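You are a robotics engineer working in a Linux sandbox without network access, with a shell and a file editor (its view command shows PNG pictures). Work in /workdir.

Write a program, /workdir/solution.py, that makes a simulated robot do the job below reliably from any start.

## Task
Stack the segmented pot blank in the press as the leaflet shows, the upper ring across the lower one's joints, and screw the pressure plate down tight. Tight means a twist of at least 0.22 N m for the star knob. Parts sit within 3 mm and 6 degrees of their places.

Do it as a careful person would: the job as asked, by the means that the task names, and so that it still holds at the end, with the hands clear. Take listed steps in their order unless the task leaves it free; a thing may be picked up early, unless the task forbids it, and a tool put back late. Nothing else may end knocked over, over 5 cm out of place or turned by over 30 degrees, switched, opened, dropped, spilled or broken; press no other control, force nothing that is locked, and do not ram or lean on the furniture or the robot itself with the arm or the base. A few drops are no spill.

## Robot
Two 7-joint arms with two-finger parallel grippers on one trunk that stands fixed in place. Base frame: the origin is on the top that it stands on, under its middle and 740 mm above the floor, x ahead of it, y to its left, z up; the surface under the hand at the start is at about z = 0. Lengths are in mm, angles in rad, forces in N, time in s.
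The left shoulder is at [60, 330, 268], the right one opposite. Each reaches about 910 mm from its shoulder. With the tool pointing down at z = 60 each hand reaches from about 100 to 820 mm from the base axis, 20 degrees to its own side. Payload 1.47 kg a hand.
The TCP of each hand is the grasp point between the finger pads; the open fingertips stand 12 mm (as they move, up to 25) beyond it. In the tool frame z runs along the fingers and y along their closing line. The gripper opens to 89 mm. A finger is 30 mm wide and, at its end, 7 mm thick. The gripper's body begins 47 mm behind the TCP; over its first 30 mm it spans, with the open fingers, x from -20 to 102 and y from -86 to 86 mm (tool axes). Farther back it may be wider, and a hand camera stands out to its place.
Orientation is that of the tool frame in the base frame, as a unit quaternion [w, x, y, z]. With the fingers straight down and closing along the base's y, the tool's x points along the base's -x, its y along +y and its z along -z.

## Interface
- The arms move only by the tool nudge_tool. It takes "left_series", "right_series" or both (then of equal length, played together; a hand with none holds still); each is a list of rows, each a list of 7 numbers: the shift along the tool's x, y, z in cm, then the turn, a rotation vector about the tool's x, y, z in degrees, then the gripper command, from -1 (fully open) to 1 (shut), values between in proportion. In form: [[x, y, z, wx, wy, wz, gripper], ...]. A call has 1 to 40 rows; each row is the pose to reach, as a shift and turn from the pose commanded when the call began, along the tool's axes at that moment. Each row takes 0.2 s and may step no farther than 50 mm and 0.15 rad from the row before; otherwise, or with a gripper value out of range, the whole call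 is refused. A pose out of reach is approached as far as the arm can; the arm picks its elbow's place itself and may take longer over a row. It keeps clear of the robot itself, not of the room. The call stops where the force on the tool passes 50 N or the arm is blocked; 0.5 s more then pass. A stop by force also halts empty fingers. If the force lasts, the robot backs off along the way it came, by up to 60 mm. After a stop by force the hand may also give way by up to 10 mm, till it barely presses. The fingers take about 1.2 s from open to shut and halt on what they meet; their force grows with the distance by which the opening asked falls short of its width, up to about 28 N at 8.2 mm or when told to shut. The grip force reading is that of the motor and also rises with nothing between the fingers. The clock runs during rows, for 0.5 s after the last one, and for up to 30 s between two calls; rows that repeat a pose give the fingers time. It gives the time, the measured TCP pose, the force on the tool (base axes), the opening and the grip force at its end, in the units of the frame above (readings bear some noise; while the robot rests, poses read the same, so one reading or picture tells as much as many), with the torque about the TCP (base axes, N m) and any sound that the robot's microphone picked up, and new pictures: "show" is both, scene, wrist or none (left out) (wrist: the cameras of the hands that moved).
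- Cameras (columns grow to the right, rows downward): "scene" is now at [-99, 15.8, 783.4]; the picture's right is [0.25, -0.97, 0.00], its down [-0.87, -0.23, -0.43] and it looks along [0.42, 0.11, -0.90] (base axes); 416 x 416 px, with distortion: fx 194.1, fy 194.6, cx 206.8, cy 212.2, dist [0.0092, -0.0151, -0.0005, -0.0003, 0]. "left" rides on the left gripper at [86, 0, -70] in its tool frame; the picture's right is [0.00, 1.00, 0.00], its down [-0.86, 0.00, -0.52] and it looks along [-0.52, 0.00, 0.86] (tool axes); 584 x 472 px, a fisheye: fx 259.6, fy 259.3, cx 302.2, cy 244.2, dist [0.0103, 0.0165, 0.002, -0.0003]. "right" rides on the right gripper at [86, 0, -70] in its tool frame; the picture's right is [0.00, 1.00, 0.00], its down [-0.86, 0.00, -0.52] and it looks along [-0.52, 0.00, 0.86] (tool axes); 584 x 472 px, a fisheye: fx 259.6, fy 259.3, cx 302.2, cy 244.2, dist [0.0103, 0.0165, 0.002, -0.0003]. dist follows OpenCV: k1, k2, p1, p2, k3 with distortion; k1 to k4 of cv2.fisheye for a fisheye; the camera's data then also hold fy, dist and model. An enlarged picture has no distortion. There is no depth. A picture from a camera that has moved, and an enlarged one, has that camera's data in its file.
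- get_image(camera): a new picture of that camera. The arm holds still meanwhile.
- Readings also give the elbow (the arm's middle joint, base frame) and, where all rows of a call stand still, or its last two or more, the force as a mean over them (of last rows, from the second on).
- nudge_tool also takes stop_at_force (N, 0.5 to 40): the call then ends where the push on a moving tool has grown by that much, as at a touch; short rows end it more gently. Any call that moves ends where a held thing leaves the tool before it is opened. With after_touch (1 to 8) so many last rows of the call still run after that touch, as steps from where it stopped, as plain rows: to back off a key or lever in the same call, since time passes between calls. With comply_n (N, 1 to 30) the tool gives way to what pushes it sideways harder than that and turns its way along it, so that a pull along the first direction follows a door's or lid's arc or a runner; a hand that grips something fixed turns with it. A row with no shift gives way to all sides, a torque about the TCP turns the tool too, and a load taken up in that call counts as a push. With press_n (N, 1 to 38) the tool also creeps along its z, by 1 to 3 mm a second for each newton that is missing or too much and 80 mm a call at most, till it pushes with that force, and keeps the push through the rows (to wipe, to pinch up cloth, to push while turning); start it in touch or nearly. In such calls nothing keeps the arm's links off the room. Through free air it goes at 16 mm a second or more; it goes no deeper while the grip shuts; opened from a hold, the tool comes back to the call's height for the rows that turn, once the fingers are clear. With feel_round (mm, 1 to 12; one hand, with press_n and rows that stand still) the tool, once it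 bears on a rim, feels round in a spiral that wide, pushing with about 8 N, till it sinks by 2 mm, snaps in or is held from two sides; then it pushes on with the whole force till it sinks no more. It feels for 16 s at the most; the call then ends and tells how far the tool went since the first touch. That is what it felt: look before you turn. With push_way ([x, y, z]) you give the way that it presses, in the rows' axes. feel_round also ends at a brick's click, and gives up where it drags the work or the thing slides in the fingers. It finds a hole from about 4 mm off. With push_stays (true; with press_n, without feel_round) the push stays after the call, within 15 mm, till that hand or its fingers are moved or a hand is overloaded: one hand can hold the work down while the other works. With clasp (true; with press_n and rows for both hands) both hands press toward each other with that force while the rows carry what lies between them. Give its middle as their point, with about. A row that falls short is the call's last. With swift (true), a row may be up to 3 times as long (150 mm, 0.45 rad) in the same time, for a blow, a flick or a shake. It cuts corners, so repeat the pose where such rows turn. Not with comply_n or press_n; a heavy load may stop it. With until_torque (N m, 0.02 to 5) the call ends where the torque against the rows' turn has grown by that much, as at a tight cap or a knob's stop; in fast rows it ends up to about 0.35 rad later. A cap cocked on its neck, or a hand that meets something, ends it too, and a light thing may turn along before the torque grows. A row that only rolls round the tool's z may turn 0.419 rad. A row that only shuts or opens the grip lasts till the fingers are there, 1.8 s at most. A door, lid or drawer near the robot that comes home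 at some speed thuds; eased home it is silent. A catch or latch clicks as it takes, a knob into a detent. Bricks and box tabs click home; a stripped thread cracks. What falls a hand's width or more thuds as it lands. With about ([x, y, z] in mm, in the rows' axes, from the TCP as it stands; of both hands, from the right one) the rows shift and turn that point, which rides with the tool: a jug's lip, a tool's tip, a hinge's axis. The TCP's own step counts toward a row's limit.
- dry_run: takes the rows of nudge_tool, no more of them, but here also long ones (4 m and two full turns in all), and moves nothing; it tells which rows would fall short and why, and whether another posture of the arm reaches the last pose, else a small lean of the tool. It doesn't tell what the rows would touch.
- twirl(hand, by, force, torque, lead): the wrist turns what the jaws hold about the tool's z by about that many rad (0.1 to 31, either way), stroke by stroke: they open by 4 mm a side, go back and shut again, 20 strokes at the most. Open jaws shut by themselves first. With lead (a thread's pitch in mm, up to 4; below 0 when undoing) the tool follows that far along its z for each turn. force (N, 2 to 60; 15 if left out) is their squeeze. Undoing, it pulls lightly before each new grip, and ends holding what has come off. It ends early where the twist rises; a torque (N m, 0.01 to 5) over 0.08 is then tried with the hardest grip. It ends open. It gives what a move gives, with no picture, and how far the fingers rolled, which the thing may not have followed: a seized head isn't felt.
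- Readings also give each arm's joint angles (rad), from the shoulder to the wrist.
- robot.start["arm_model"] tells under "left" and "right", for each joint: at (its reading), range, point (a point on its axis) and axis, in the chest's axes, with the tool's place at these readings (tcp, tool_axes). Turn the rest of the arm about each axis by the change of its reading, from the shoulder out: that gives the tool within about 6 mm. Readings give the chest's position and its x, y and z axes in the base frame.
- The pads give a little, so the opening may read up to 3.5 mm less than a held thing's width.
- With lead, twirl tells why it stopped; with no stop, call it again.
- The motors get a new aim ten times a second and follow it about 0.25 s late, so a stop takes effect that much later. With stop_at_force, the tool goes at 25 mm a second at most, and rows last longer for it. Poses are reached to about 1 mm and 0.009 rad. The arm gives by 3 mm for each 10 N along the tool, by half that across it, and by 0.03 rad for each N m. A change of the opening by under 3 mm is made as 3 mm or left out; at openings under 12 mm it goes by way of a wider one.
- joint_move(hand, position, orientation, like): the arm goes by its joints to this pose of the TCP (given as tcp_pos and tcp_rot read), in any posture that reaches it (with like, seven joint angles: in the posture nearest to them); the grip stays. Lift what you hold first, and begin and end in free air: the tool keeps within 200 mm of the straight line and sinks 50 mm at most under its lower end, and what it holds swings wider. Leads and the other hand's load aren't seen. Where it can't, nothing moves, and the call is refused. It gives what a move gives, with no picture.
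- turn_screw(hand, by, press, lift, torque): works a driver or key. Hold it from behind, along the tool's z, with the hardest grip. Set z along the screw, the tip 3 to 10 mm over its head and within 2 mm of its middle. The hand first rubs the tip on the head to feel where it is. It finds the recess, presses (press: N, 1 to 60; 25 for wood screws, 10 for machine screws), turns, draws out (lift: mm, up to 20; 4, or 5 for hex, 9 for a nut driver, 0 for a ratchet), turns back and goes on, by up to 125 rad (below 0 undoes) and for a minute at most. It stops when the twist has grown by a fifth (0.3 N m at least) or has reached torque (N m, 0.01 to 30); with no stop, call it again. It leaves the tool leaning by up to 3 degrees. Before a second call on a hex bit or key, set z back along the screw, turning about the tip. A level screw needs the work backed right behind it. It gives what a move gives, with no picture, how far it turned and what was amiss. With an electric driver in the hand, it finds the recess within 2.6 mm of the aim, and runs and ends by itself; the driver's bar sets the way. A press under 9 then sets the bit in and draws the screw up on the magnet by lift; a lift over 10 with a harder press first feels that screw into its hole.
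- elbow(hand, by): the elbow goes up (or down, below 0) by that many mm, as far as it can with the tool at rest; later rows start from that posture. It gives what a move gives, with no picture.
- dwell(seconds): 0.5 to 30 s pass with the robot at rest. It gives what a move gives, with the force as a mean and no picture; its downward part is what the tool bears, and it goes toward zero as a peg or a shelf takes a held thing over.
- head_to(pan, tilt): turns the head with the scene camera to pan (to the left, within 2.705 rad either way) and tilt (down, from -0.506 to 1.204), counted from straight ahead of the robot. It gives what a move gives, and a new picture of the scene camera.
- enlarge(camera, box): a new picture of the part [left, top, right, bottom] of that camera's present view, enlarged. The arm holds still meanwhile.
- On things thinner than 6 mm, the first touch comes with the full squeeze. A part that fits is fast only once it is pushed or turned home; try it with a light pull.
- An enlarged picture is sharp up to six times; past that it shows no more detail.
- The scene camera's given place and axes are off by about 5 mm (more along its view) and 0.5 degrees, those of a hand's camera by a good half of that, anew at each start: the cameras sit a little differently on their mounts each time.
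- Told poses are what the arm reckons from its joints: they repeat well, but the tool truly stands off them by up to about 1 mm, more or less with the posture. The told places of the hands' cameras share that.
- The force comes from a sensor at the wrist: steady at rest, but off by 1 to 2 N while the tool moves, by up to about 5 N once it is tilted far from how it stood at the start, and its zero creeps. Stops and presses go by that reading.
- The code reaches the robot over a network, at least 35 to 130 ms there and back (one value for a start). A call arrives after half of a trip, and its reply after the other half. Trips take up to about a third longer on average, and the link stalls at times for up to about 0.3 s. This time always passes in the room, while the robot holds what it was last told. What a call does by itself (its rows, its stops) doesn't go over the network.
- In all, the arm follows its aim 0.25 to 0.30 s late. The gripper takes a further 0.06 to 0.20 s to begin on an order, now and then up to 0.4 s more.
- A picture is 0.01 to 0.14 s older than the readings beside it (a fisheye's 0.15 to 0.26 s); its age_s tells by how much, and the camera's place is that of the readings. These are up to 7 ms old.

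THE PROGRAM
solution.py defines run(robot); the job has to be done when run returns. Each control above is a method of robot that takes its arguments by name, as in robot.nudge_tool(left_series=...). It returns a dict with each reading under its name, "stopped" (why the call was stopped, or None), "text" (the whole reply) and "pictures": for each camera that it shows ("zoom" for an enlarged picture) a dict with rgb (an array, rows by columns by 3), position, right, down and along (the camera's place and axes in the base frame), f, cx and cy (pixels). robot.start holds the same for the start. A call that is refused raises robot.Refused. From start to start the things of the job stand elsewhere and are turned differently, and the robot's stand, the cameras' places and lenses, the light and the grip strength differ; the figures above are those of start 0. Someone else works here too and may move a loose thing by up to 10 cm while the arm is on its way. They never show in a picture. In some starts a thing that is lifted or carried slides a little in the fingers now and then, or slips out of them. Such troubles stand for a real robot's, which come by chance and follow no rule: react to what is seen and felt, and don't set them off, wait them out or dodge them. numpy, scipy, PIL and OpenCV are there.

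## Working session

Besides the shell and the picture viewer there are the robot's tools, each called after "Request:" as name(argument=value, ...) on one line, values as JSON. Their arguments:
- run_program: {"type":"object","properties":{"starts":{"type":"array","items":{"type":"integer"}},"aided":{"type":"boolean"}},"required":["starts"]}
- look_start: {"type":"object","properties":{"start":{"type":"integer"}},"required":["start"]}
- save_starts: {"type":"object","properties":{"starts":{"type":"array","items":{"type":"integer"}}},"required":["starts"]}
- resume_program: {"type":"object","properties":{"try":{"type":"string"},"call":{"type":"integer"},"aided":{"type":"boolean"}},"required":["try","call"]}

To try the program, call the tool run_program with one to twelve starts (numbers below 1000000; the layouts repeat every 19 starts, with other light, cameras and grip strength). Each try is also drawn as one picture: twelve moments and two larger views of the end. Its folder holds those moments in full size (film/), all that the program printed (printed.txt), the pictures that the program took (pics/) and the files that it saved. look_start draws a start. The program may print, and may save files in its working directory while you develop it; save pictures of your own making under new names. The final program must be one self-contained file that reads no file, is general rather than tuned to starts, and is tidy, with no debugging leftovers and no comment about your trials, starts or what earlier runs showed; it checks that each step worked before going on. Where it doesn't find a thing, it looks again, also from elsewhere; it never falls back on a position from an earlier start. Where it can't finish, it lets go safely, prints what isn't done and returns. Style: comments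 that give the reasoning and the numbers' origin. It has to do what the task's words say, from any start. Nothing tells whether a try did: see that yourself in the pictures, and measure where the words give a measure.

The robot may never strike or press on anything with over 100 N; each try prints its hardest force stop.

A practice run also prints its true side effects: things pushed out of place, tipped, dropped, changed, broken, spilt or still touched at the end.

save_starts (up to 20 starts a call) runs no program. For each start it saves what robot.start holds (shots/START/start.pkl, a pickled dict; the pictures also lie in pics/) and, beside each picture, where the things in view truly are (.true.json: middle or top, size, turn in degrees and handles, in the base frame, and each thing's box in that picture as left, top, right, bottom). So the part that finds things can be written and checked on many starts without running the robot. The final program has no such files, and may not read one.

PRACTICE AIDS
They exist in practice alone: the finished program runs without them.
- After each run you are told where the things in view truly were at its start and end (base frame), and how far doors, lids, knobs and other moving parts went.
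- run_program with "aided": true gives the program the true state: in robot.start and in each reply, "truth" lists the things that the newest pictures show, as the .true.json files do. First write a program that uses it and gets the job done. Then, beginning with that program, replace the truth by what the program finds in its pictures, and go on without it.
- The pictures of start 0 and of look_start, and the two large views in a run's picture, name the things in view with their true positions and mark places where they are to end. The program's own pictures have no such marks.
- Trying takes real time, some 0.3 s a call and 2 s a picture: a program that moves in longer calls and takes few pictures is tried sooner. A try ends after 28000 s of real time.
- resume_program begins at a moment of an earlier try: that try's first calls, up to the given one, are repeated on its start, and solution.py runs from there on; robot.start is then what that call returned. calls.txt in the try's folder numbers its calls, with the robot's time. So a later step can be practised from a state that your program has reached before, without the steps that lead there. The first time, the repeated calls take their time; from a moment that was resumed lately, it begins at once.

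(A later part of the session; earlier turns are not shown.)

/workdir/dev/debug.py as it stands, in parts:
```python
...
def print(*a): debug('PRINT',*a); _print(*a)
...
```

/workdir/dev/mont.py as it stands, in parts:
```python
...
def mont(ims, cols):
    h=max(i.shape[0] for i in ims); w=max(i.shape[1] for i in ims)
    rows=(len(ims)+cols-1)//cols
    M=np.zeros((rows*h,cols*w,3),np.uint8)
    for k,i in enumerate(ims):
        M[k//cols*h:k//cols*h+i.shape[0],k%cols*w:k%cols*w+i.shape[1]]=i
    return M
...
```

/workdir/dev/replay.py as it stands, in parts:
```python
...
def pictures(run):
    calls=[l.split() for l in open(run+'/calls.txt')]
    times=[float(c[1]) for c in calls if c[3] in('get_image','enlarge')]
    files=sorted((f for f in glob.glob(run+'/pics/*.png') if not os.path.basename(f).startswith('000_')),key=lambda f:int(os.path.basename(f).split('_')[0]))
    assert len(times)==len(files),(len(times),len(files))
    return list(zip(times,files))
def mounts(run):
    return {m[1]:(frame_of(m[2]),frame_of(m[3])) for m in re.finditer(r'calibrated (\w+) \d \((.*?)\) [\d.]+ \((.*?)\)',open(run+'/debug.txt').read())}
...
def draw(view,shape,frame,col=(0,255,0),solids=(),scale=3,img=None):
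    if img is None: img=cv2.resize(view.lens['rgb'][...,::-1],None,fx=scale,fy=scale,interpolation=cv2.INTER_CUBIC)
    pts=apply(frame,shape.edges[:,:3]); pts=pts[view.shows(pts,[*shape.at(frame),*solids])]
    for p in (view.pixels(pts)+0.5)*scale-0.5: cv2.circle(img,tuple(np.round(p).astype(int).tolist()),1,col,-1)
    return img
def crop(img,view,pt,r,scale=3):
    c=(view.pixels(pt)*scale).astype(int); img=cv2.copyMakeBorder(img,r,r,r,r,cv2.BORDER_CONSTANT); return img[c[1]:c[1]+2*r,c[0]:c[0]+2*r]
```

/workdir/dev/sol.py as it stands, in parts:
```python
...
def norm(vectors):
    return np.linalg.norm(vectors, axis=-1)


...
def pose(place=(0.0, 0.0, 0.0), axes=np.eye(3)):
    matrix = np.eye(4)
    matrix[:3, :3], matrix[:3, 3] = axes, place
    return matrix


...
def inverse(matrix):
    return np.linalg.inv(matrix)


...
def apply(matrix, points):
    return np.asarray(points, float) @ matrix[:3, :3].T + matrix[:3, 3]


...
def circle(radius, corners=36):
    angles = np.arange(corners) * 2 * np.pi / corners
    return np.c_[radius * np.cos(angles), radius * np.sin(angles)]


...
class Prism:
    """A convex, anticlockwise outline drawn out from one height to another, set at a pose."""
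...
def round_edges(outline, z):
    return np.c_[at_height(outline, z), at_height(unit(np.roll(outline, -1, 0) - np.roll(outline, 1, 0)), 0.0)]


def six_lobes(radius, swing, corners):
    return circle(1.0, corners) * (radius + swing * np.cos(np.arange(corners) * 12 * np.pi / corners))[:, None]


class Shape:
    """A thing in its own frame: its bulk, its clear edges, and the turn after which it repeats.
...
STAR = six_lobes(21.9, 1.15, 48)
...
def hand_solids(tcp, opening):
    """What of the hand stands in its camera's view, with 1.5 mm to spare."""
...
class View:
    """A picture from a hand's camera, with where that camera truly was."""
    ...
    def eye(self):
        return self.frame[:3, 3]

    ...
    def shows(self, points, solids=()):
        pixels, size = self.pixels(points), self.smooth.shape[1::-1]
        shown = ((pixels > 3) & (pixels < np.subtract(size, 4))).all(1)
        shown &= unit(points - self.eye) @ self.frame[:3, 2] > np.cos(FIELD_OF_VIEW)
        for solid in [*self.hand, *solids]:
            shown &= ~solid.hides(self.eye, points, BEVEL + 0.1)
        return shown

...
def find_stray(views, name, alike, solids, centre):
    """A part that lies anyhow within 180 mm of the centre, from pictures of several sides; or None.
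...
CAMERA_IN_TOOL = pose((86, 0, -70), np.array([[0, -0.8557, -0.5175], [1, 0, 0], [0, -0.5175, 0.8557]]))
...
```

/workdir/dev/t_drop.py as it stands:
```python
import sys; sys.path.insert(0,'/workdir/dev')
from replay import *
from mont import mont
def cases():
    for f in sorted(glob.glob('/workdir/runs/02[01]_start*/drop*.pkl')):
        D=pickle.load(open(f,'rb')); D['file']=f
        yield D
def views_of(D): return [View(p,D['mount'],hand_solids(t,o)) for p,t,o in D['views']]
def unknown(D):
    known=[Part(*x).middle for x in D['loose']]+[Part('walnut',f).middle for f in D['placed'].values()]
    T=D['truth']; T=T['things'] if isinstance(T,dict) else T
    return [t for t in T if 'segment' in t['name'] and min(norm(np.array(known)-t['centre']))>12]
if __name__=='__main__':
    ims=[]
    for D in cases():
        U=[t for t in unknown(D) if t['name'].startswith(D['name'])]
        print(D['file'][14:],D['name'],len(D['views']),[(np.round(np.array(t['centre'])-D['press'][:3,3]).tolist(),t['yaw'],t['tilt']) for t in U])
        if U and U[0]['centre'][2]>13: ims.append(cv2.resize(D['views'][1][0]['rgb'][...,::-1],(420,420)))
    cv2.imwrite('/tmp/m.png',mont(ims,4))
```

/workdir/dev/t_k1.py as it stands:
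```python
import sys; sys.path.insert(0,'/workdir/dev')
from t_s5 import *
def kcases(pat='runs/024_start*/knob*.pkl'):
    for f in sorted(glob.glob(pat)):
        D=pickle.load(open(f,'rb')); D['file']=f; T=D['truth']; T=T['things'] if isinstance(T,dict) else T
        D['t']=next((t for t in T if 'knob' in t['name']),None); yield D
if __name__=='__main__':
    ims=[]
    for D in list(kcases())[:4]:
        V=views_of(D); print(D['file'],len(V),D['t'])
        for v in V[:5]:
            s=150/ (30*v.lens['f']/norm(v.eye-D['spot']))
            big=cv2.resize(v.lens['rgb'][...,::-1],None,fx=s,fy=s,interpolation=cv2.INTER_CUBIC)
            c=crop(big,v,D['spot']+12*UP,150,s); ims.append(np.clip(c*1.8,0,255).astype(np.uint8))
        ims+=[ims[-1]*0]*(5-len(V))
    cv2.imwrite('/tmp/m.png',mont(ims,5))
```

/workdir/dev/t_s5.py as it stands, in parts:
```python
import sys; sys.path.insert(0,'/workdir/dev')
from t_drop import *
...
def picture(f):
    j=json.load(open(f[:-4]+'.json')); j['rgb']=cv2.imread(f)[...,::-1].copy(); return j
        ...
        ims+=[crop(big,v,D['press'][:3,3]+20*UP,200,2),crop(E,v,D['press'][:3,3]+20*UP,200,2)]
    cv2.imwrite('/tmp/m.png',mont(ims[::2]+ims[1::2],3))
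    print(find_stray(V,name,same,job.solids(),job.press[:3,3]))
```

```bash
cd /workdir && for s in 0 5 12 13; do echo "== $s"; grep -v "parked\|calibrated\|FILL\|stray?" runs/025_start$s/debug.txt | cut -c1-200; done
```

```text
== 0
33 wall 397.00
71 pick knob left <2.09 0.00 0.00 8.00> 61.00 0.10 (407.4 349.1 -0.0 | 0.0 0.0 21.0) 3.13
79 gripped 0.00 [0.3 -0.3 -0.3] [-0.1 -0.1 0.2]
81 PRINT At the star knob: the fingers missed the knob.
88 PRINT At the star knob: the knob is not where it was.
93 pick knob left <3.14 0.00 0.00 8.00> 61.00 0.00 (479.1 361.5 0.0 | -0.0 0.0 27.5) 3.01
104 gripped 43.50 [-0.3 -0.1 -0.0] [-0.1 0.0 0.3]
112 DROP [450.0 366.3 12.0]
112 PRINT At the star knob: the knob slipped out of the fingers.
131 pick knob left <2.09 0.00 0.00 8.00> 61.00 0.50 (381.4 381.1 0.0 | -0.0 -0.0 29.1) 2.38
131 PRINT At the star knob: the knob lies the other way up.
136 pick knob left <2.09 0.00 0.00 8.00> 61.00 0.50 (381.8 381.0 0.0 | -0.0 -0.0 29.0) 2.29
142 gripped 43.50 [-0.3 0.3 0.1] [-0.2 -0.1 0.0]
161 passed 43.50 (-0.5 0.1 -1.8 | -0.1 -0.1 -0.1) [0.5 -4.8 -0.3] [-0.3 3.8 0.3]
177 STOP nudge_tool stopped in row 7 (right hand): F 9 <[360.4 -113.5 38.1] [-0.1 0.1 0.4]>
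178 STOP nudge_tool stopped in row 3 (right hand): F 5 <[360.2 -113.5 38.1] [-0.1 0.0 0.5]>
178 put aside (360.0 -114.1 -0.0 | -0.0 -0.0 -179.9) [0.2 0.6 4.2]
196     press (0.2 -0.2 0.0 | -0.0 0.0 -0.0) 0.85
200 pick knob right <2.09 0.00 0.00 8.00> 61.00 0.00 (359.6 -112.3 -0.0 | 0.0 0.0 0.1) 3.08
211 gripped 43.50 [-0.5 -0.5 -0.0] [-0.1 0.2 0.2]
218 DROP [360.0 -114.1 12.0]
218 PRINT At the star knob: the knob slipped out of the fingers.
228 pick knob right <2.09 0.00 0.00 8.00> 61.00 0.00 (358.0 -113.6 -0.0 | 0.0 0.0 36.8) 3.13
239 gripped 43.50 [0.2 0.3 0.1] [0.0 -0.1 0.3]
246 DROP [360.0 -114.1 12.0]
246 PRINT At the star knob: the knob slipped out of the fingers.
260 pick knob right <2.09 0.00 0.00 8.00> 61.00 0.00 (366.0 -46.6 0.0 | -0.0 -0.0 0.2) 2.29
260 PRINT At the star knob: the knob lies the other way up.
265 pick knob right <2.09 0.00 0.00 8.00> 61.00 0.00 (365.8 -46.0 0.0 | -0.0 -0.0 0.4) 2.30
274 gripped 44.10 [-0.1 -0.2 -0.2] [0.2 0.2 0.1]
289 passed 43.50 (-0.1 -1.1 -1.8 | 0.2 0.0 -0.2) [0.2 3.4 0.3] [-0.2 -4.6 -1.1]
304 STOP nudge_tool stopped in row 7 (left hand): F 9 <[360.3 -114.7 38.6] [-0.2 -0.3 0.5]>
306 STOP nudge_tool stopped in row 3 (left hand): F 5 <[360.1 -114.3 38.6] [-0.3 0.0 1.2]>
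306 put aside (360.0 -114.1 -0.0 | 0.0 0.0 0.0) [0.1 -0.2 4.7]
322     press (-0.1 -0.1 0.0 | 0.0 0.0 -0.0) 0.87
329 pick knob left <3.14 0.00 0.00 8.00> 61.00 0.00 (360.8 -113.7 0.0 | -0.0 0.0 1.2) 3.04
339 gripped 43.50 [-0.1 0.1 0.4] [0.0 -0.1 0.5]
346 STOP nudge_tool stopped in row 9 (left hand): F 9 <[360.1 -114.5 34.2] [0.0 -0.3 0.8]>
347 STOP nudge_tool stopped in row 3 (left hand): F 3 <[360.1 -114.3 34.2] [-0.3 0.0 1.2]>
347 put aside (360.0 -114.1 -0.0 | 0.0 0.0 1.4) [0.1 -0.2 0.3]
352 PRINT done
== 5
33 wall 400.00
77 pick knob left <0.00 0.00 0.00 8.00> 61.00 0.00 (340.6 385.2 0.0 | -0.0 0.0 22.7) 3.21
88 gripped 0.00 [0.1 0.3 0.3] [-0.4 0.4 0.2]
90 PRINT At the star knob: the fingers missed the knob.
94 PRINT At the star knob: the knob is not where it was.
109 pick knob left <1.05 0.00 0.00 8.00> 61.00 0.32 (383.7 425.5 -0.0 | 0.0 0.0 22.0) 3.05
120 gripped 43.70 [0.4 -0.3 0.1] [-0.3 0.2 0.4]
125 DROP [360.0 429.4 12.0]
125 PRINT At the star knob: the knob slipped out of the fingers.
134 pick knob left <5.24 0.00 0.00 8.00> 61.00 0.50 (373.7 444.3 0.0 | -0.0 -0.0 57.1) 1.64
147 stray knob [373.7 444.3 12.0] (378.6 442.3 18.1 | 90.2 -26.7 -147.3)
147 PRINT At the star knob: what lies there is no knob, or lies aslant.
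164 pick knob left <3.14 0.50 0.00 8.00> 61.00 2.23 (375.3 440.8 11.8 | 90.3 -26.7 -147.4) 1.66
164 PRINT At the star knob: what lies there is no knob, or lies aslant.
285 stray knob [350.1 190.1 0.0] None
307 stray knob [359.6 429.1 134.0] (378.9 442.0 18.3 | -52.7 -45.3 59.1)
325 pick knob left <5.24 0.50 0.00 8.00> 55.00 2.61 (376.5 441.0 13.6 | -52.6 -45.4 58.9) 1.63
325 PRINT At the star knob: the knob lies the other way up.
336 pick knob left <4.71 0.00 0.00 0.00> 17.00 3.79 (373.2 440.1 7.1 | -51.6 -46.2 57.1) 1.40
336 PRINT At the star knob: what lies there is no knob, or lies aslant.
464 stray knob [350.1 190.1 0.0] None
486 stray knob [359.6 429.1 134.0] (376.2 442.6 19.8 | -47.3 -38.3 59.9)
500 pick knob left <2.09 -0.50 0.00 8.00> 61.00 1.70 (376.5 440.9 21.1 | -46.4 -39.0 57.9) 1.84
500 PRINT At the star knob: the knob lies the other way up.
505 pick knob left <2.09 -0.50 0.00 8.00> 61.00 1.43 (376.8 440.9 21.5 | -45.5 -39.7 56.0) 1.88
511 gripped 0.00 [-0.3 -0.1 -0.3] [0.5 0.0 0.6]
513 PRINT At the star knob: the fingers missed the knob.
521 PRINT At the star knob: the knob is not where it was.
533     press (0.0 0.1 0.0 | 0.0 -0.0 -0.0) 0.79
536 pick knob left <2.09 0.00 0.00 8.00> 61.00 0.00 (391.7 426.2 -0.0 | -0.0 0.0 3.2) 2.79
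543 gripped 43.70 [0.0 -0.2 -0.0] [-0.2 0.4 0.8]
548 DROP [360.0 428.6 12.0]
548 PRINT At the star knob: the knob slipped out of the fingers.
670 stray knob [350.1 190.1 0.0] None
693 stray knob [360.2 428.4 155.3] None
== 12
32 wall 400.00
74 pick knob left <4.19 0.00 0.00 8.00> 61.00 0.00 (372.4 269.6 -0.0 | -0.0 -0.0 13.8) 2.88
80 gripped 43.60 [-0.2 0.2 -0.1] [0.1 0.2 0.6]
84 DROP [360.0 298.5 12.0]
84 PRINT At the star knob: the knob slipped out of the fingers.
101 pick knob right <1.05 0.00 0.00 8.00> 61.00 0.50 (288.8 316.1 0.0 | -0.0 0.0 45.0) 2.18
101 PRINT At the star knob: the knob lies the other way up.
106 pick knob right <1.05 0.00 0.00 8.00> 61.00 0.00 (288.8 316.4 0.0 | -0.0 0.0 45.1) 2.06
113 gripped 43.60 [0.4 -0.2 0.3] [-0.4 0.1 0.4]
127 passed 43.60 (-0.6 -0.7 -1.8 | 0.0 -0.0 -0.2) [-0.4 5.2 0.2] [-0.2 -3.9 -0.5]
142 STOP nudge_tool stopped in row 5 (left hand): F 9 <[450.3 268.6 41.3] [0.3 0.3 0.8]>
143 STOP nudge_tool stopped in row 3 (left hand): F 7 <[449.9 268.7 41.3] [0.0 0.4 1.1]>
143 put aside (450.0 268.5 -0.0 | 0.0 0.0 0.2) [-0.1 0.2 7.4]
160     press (-0.0 0.2 -0.0 | -0.0 -0.0 -0.0) 0.84
166 pick knob left <5.24 0.00 0.00 8.00> 61.00 0.00 (449.0 271.9 0.0 | 0.0 0.0 -0.0) 3.04
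172 gripped 43.60 [-0.3 0.3 -0.6] [0.1 0.3 0.6]
177 DROP [450.0 268.5 12.0]
177 PRINT At the star knob: the knob slipped out of the fingers.
189 pick knob left <1.05 0.00 0.00 8.00> 61.00 0.50 (404.1 192.4 -0.0 | -0.0 -0.0 56.8) 2.16
189 PRINT At the star knob: the knob lies the other way up.
194 pick knob left <1.05 0.00 0.00 8.00> 61.00 0.50 (404.0 192.0 -0.0 | -0.0 -0.0 54.4) 2.16
202 gripped 43.60 [-0.3 0.1 -0.0] [0.0 0.3 0.6]
203 REFUSED it found no way there; nothing moved left <0.35 -0.10 0.03 2.58 0.01 0.66 2.37> <0.29 -0.22 -0.09 2.77 1.74 1.44 -2.57> [340.0 33.9 260.0] gaps 138.61 113.24 113.24
221 passed 43.60 (-0.4 1.0 -3.1 | -0.3 -0.1 0.1) [0.4 -4.7 0.0] [-1.3 5.7 1.0]
237 STOP nudge_tool stopped in row 6 (right hand): F 9 <[360.4 268.2 40.1] [-0.1 0.0 0.6]>
238 STOP nudge_tool stopped in row 3 (right hand): F 6 <[360.6 268.7 40.1] [-0.5 -0.2 0.8]>
238 put aside (360.0 268.5 -0.0 | 0.0 0.0 180.0) [0.6 0.2 6.2]
257     press (-0.1 0.1 0.0 | 0.0 -0.0 0.0) 0.82
262 pick knob right <1.05 0.00 0.00 8.00> 61.00 0.00 (360.2 268.7 0.0 | -0.0 -0.0 -0.3) 2.93
268 gripped 43.60 [-0.1 0.1 -0.0] [-0.3 -0.1 0.1]
273 DROP [360.0 268.5 12.0]
273 PRINT At the star knob: the knob slipped out of the fingers.
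302 pick knob left <2.09 0.00 0.00 8.00> 61.00 0.50 (520.8 164.1 0.0 | -0.0 -0.0 3.4) 2.07
302 PRINT At the star knob: the knob lies the other way up.
313 pick knob left <3.14 0.28 0.00 8.00> 61.00 0.21 (521.3 163.9 0.0 | -0.0 -0.0 3.0) 2.10
319 gripped 44.60 [-0.1 0.1 0.7] [-0.9 0.1 2.7]
337 passed 58.10 (-0.4 0.6 -0.5 | -0.0 0.0 -0.1) [-0.1 1.1 0.1] [-1.1 -0.8 -0.5]
339 PRINT At the star knob: the other hand missed the knob.
353 STOP nudge_tool stopped in row 8 (left hand): F 9 <[366.3 267.3 33.8] [0.1 0.0 0.6]>
354 STOP nudge_tool stopped in row 2 (left hand): F 3 <[366.2 267.2 33.8] [-0.3 -0.1 0.8]>
354 put aside (360.0 268.5 0.0 | -0.0 0.0 170.2) [-0.0 -0.2 0.8]
376     press (0.0 -0.1 0.0 | -0.0 -0.0 0.0) 0.81
385 pick knob left <3.14 0.00 0.00 8.00> 61.00 0.00 (359.8 269.4 -0.0 | 0.0 -0.0 50.9) 2.10
385 PRINT At the star knob: the knob lies the other way up.
390 pick knob left <3.14 0.00 0.00 8.00> 61.00 0.00 (360.6 269.1 -0.0 | 0.0 -0.0 50.8) 2.20
399 gripped 43.60 [-0.4 0.5 -0.2] [-0.3 -0.4 0.1]
412 passed 43.60 (-0.3 0.8 -2.3 | -0.2 -0.2 0.1) [-0.4 -3.3 -0.2] [-1.3 3.5 -0.2]
428 STOP nudge_tool stopped in row 7 (right hand): F 9 <[360.0 268.4 39.2] [-0.1 0.1 0.5]>
430 STOP nudge_tool stopped in row 3 (right hand): F 6 <[360.1 268.7 39.2] [-0.2 0.1 0.4]>
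430 put aside (360.0 268.5 -0.0 | -0.0 -0.0 -108.5) [0.1 0.2 5.3]
447     press (0.1 0.1 -0.0 | 0.0 -0.0 -0.0) 0.82
452 pick knob right <1.05 0.00 0.00 8.00> 61.00 0.00 (360.5 270.1 0.0 | 0.0 0.0 11.6) 3.05
463 gripped 43.60 [-0.5 -0.1 0.1] [-0.2 -0.1 0.1]
470 STOP nudge_tool stopped in row 9 (right hand): F 9 <[360.0 268.6 34.0] [-0.5 0.4 0.5]>
472 STOP nudge_tool stopped in row 3 (right hand): F 3 <[360.3 269.0 34.0] [0.0 0.2 0.6]>
472 put aside (360.0 268.5 -0.0 | 0.0 0.0 11.6) [0.3 0.5 0.1]
477 PRINT done
== 13
32 wall 409.00
73 pick knob left <0.00 0.00 0.00 8.00> 61.00 0.00 (430.8 515.0 0.0 | -0.0 0.0 -2.3) 3.03
80 gripped 43.50 [0.1 -0.1 -0.2] [0.0 0.0 0.8]
84 DROP [420.0 505.8 12.0]
84 PRINT At the star knob: the knob slipped out of the fingers.
92 PRINT At the star knob: the knob is not where it was.
135 pick knob left <0.00 0.00 0.00 8.00> 61.00 0.00 (431.8 454.6 0.0 | -0.0 0.0 51.7) 2.25
135 PRINT At the star knob: the knob lies the other way up.
140 pick knob left <0.00 0.00 0.00 8.00> 61.00 0.00 (431.8 454.2 0.0 | -0.0 0.0 52.0) 2.24
149 gripped 43.50 [-0.2 -0.0 0.1] [0.0 -0.3 0.2]
150 REFUSED it found no way there; nothing moved left <-0.27 -0.03 -0.05 2.51 -0.00 0.67 0.59> <0.08 -0.22 0.12 2.77 1.75 1.48 -2.56> [340.0 33.9 260.0] gaps 149.94 109.95 109.95
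165 passed 43.50 (-0.5 1.6 -2.5 | -0.2 0.1 0.1) [-0.2 -4.9 -2.0] [-0.4 4.1 -0.2]
174 REFUSED it found no way there; nothing moved right <0.31 -0.19 -0.02 2.74 1.81 1.40 -2.56> <0.09 -0.34 -0.00 2.81 -0.00 0.67 -0.70> [360.0 -304.3 93.9] gaps 116.24 105.15 105.15
182 STOP nudge_tool stopped in row 6 (right hand): F 9 <[359.4 -304.5 38.8] [0.2 -0.1 0.2]>
183 STOP nudge_tool stopped in row 2 (right hand): F 5 <[359.4 -304.5 38.8] [-0.1 0.0 0.2]>
183 put aside (360.0 -304.3 -0.0 | 0.0 0.0 45.2) [-0.6 -0.2 4.9]
202     press (0.0 0.1 0.0 | 0.0 0.0 0.0) 0.86
207 pick knob right <5.24 0.00 0.00 8.00> 61.00 0.00 (360.4 -303.0 -0.0 | -0.0 -0.0 44.6) 3.25
215 gripped 43.50 [0.1 0.7 -0.2] [0.1 0.2 0.2]
219 DROP [360.0 -304.3 12.0]
219 PRINT At the star knob: the knob slipped out of the fingers.
239 pick knob right <1.05 0.00 0.00 8.00> 61.00 2.25 (233.3 -351.8 -0.0 | 0.0 -0.0 34.8) 2.77
245 gripped 43.50 [0.1 -0.1 0.1] [0.1 0.2 0.1]
246 REFUSED it found no way there; nothing moved right <0.82 -0.37 -0.74 2.75 2.76 -0.70 1.90> <0.45 -0.35 -0.37 2.72 1.38 0.10 0.97> [488.5 -326.7 180.9] gaps 55.07 55.07 124.97
248 REFUSED it found no way there; nothing moved right <0.63 -0.35 -0.56 2.72 2.10 -0.30 1.40> <0.45 -0.35 -0.37 2.72 1.38 0.10 0.97> [488.5 -326.7 180.9] gaps 126.17 124.97 124.97
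255 DROP [360.0 -304.3 12.0]
255 PRINT At the star knob: the knob slipped out of the fingers.
278 pick knob left <5.24 0.00 0.00 8.00> 61.00 0.50 (275.8 -301.2 -0.0 | 0.0 -0.0 50.8) 2.36
278 PRINT At the star knob: the knob lies the other way up.
284 pick knob left <5.24 0.00 0.00 8.00> 61.00 0.00 (275.8 -301.1 -0.0 | 0.0 0.0 53.0) 2.24
291 gripped 44.00 [-0.1 0.1 -0.2] [0.2 -0.2 0.5]
293 REFUSED it found no way there; nothing moved left <1.23 0.82 0.02 1.22 -0.01 1.10 1.12> <0.35 -0.22 -0.14 2.77 1.73 1.43 -2.57> [340.0 33.9 260.0] gaps 87.94 87.94 114.05
309 passed 44.00 (-0.1 1.4 -2.7 | -0.4 0.1 0.2) [-0.2 -7.0 -1.5] [-0.6 5.9 -0.3]
317 REFUSED it found no way there; nothing moved right <-0.06 -0.21 0.35 2.75 1.85 1.47 -2.55> <0.09 -0.34 -0.00 2.81 -0.00 0.67 -0.96> [360.0 -304.3 93.9] gaps 105.79 105.15 105.15
325 STOP nudge_tool stopped in row 6 (right hand): F 9 <[360.1 -304.7 39.2] [-0.1 0.2 0.4]>
326 STOP nudge_tool stopped in row 3 (right hand): F 6 <[360.1 -304.7 39.2] [-0.3 0.1 0.3]>
326 put aside (360.0 -304.3 -0.0 | 0.0 0.0 -0.2) [0.1 -0.4 5.3]
345     press (-0.1 0.1 -0.0 | 0.0 -0.0 -0.0) 0.84
350 pick knob right <0.00 0.00 0.00 8.00> 61.00 0.00 (359.9 -304.5 -0.0 | -0.0 -0.0 0.2) 3.20
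356 gripped 43.50 [0.2 -0.1 -0.1] [-0.2 0.3 0.0]
363 STOP nudge_tool stopped in row 8 (right hand): F 9 <[360.5 -304.6 34.0] [-0.2 0.3 0.2]>
364 STOP nudge_tool stopped in row 3 (right hand): F 3 <[360.2 -304.6 34.0] [-0.3 0.3 0.2]>
364 put aside (360.0 -304.3 -0.0 | 0.0 0.0 0.1) [0.2 -0.3 0.1]
369 PRINT done
```

```bash
cd /workdir && python - <<'E'
import sys; sys.path.insert(0,'/workdir/dev')
from t_s5 import *
run='runs/025_start5'; P=pictures(run); ims=[]
def one(t,f,c,r=45):
    p=picture(f); v=View(p,np.eye(4),[]); s=150/(r*p['f']/norm(v.eye-c))
    big=cv2.resize(p['rgb'][...,::-1],None,fx=s,fy=s,interpolation=cv2.INTER_CUBIC)
    im=crop(big,v,c,150,s)
    if im.shape[:2]!=(300,300): return
    im=np.clip(im*1.6,0,255).astype(np.uint8); cv2.putText(im,'%d'%t,(5,20),0,.7,(0,0,255),2); ims.append(im)
for t,f in P:
    if 133<t<165: one(t,f,np.array([378,443,18.]))
for t,f in P:
    if 548<t<700:
        p=picture(f); v=View(p,np.eye(4),[]); c=np.array([413,620,22.])
        if v.shows(c[None])[0] and norm(v.eye-c)<520: one(t,f,c,60)
cv2.imwrite('/tmp/m.png',mont(ims[:10],5))
E
```

```text
(no output)
```

View /tmp/m.png

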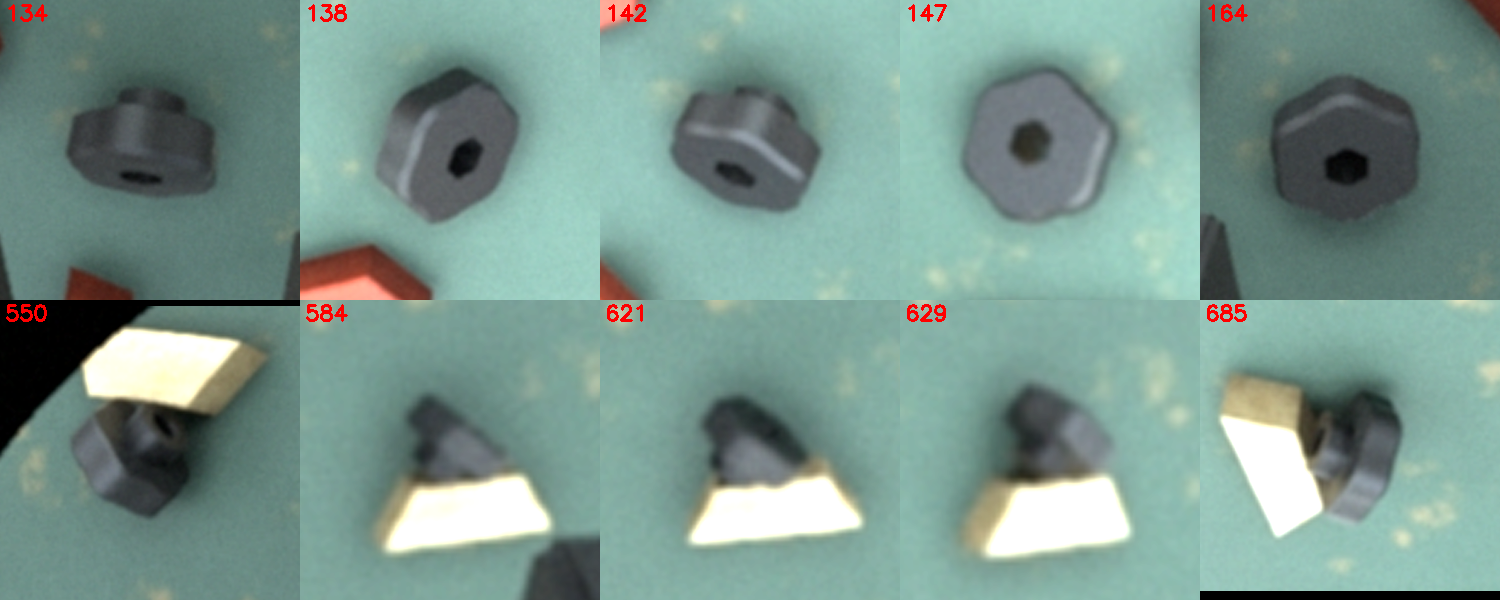

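```bash
cd /workdir && cat > dev/t_k4.py <<'E'
import sys; sys.path.insert(0,'/workdir/dev')
from t_k1 import *
import time
def knob(z0=12,bore=True):
    return Shape([Prism(circle(23,6),z0,22),Prism(circle(11,12),0,z0),Prism(circle(21,6),22,24)],
      [round_edges(STAR,22),round_edges(STAR,z0),round_edges(six_lobes(5.8,0.3,24),24)]+[round_edges(circle(r,24),0) for r in (5.5,11)],np.pi/3)
def zooms(run,t,hand,half=26):
    M=mounts(run); V=[]
    for tt,f in pictures(run):
        if 'zoom' in f and t-half<tt<=t+1:
            p=picture(f); axes=Rotation.from_matrix(np.c_[p['right'],p['down'],p['along']]).as_matrix()
            V.append(View(p,M[hand][1],hand_solids(pose(p['position'],axes)@inverse(CAMERA_IN_TOOL),88.8)))
    return V[-3:]
FAR=[Prism(circle(5,6),0,5,pose((-900,0,0)))]
def show(V,shape,f):
    out=[]
    for v in V:
        s=150/(35*v.lens['f']/norm(v.eye-f[:3,3]))
        big=cv2.resize(np.clip(v.lens['rgb'][...,::-1]*1.5,0,255).astype(np.uint8),None,fx=s,fy=s,interpolation=cv2.INTER_CUBIC)
        out.append(crop(draw(v,shape,f,scale=s,img=big),v,apply(f,shape.middle),150,s))
    return out
if __name__=='__main__':
    sol.debug=lambda *a:LOG.append(a)
    C=[(zooms('runs/025_start5',t,'left'),np.array(c,float)) for t,c in ((147,(374,444,0)),(307,(360,429,0)),(486,(360,429,0)),(693,(390,520,0)))]
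    C+=[(views_of(D)[2:],D['spot']) for D in list(kcases())[:5]]
    ims=[]
    for z0 in (12,):
      sol.KNOB=K=knob(z0)
      for V,c in C:
        LOG=[]; t0=time.time(); p=sol.find_stray(V,'knob',[],FAR,c)
        print(len(V),round(time.time()-t0,1),[('%.1f+%.1f %d'%(l[1],l[2],np.degrees(np.arccos(l[4][2,2])))) for l in LOG])
        if p:
            f=max(LOG,key=lambda l:l[3]-0.02*l[5])[4]; print('   ',apply(f,K.middle).round(1),np.degrees(np.arccos(f[2,2])).round(1)); ims+=(show(V,K,f)*3)[:3]
    cv2.imwrite('/tmp/m.png',mont(ims[:18],6))
E
python dev/t_k4.py
```

```text
3 6.4 ['0.9+1.3 40', '0.9+1.3 39', '0.9+1.3 40', '0.9+1.3 40', '0.9+1.3 40', '0.9+1.3 40', '0.9+1.3 40', '0.9+1.3 40', '0.9+1.3 39', '0.9+1.3 39']
    [379.  441.9  15.6] 39.5
3 6.7 ['0.9+1.3 40', '0.9+1.3 40', '0.9+1.2 40', '0.9+1.3 39', '0.9+1.3 40', '0.9+1.3 40', '0.9+1.2 40', '0.9+1.3 40', '0.9+1.3 41', '0.9+1.3 40']
    [379.  442.   15.8] 40.2
3 6.7 ['0.9+1.2 40', '0.9+1.2 40', '0.9+1.2 40', '0.9+1.2 40', '0.9+1.2 39', '0.9+1.2 40', '0.9+1.2 40', '0.9+1.2 39', '0.9+1.3 39', '0.9+1.2 40']
    [379.1 441.9  16.3] 39.7
3 5.9 ['0.4+1.3 89', '0.4+1.3 89', '0.4+1.3 89', '0.4+1.3 89', '0.5+1.2 85', '0.4+1.3 89', '0.4+1.3 89', '0.4+1.3 89', '0.4+1.3 89', '0.4+1.2 89']
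    [412.5 620.5  21. ] 89.5
3 6.6 ['0.7+0.6 63', '0.7+0.6 87', '0.7+0.6 87', '0.7+0.7 86', '0.5+0.8 26', '0.6+0.6 61', '0.7+0.6 62', '0.7+0.6 86', '0.6+0.6 57', '0.7+0.7 87']
    [490.2 289.   14.6] 26.9
3 6.3 ['0.7+0.6 88', '0.7+0.6 70', '0.7+0.6 47', '0.7+0.6 74', '0.6+0.6 41', '0.7+0.7 88', '0.6+0.6 48', '0.7+0.6 85', '0.7+0.6 86', '0.7+0.6 80']
    [410.3 245.   20.3] 85.6
1 2.7 ['0.7+0.7 157', '0.8+0.7 156', '0.8+0.7 127', '0.8+0.7 149', '0.8+0.7 155', '0.8+0.7 146', '0.8+0.7 128', '0.8+0.7 147', '0.8+0.7 149', '0.8+0.8 151']
    [486.  556.8  18.4] 151.8
3 6.2 ['0.8+0.7 64', '0.8+0.7 65', '0.8+0.7 66', '0.8+0.7 67', '0.7+0.9 33', '0.8+0.7 66', '0.8+0.7 66', '0.8+0.7 65', '0.8+0.7 66', '0.8+0.7 65']
    [353.4 156.9  12.7] 33.2
3 6.6 ['0.8+0.7 67', '0.8+0.7 67', '0.8+0.8 69', '0.8+0.7 68', '0.8+0.7 67', '0.8+0.7 68', '0.8+0.7 68', '0.8+0.7 67', '0.7+1.0 24', '0.8+0.8 67']
    [361.8 157.3  12.2] 24.8
```

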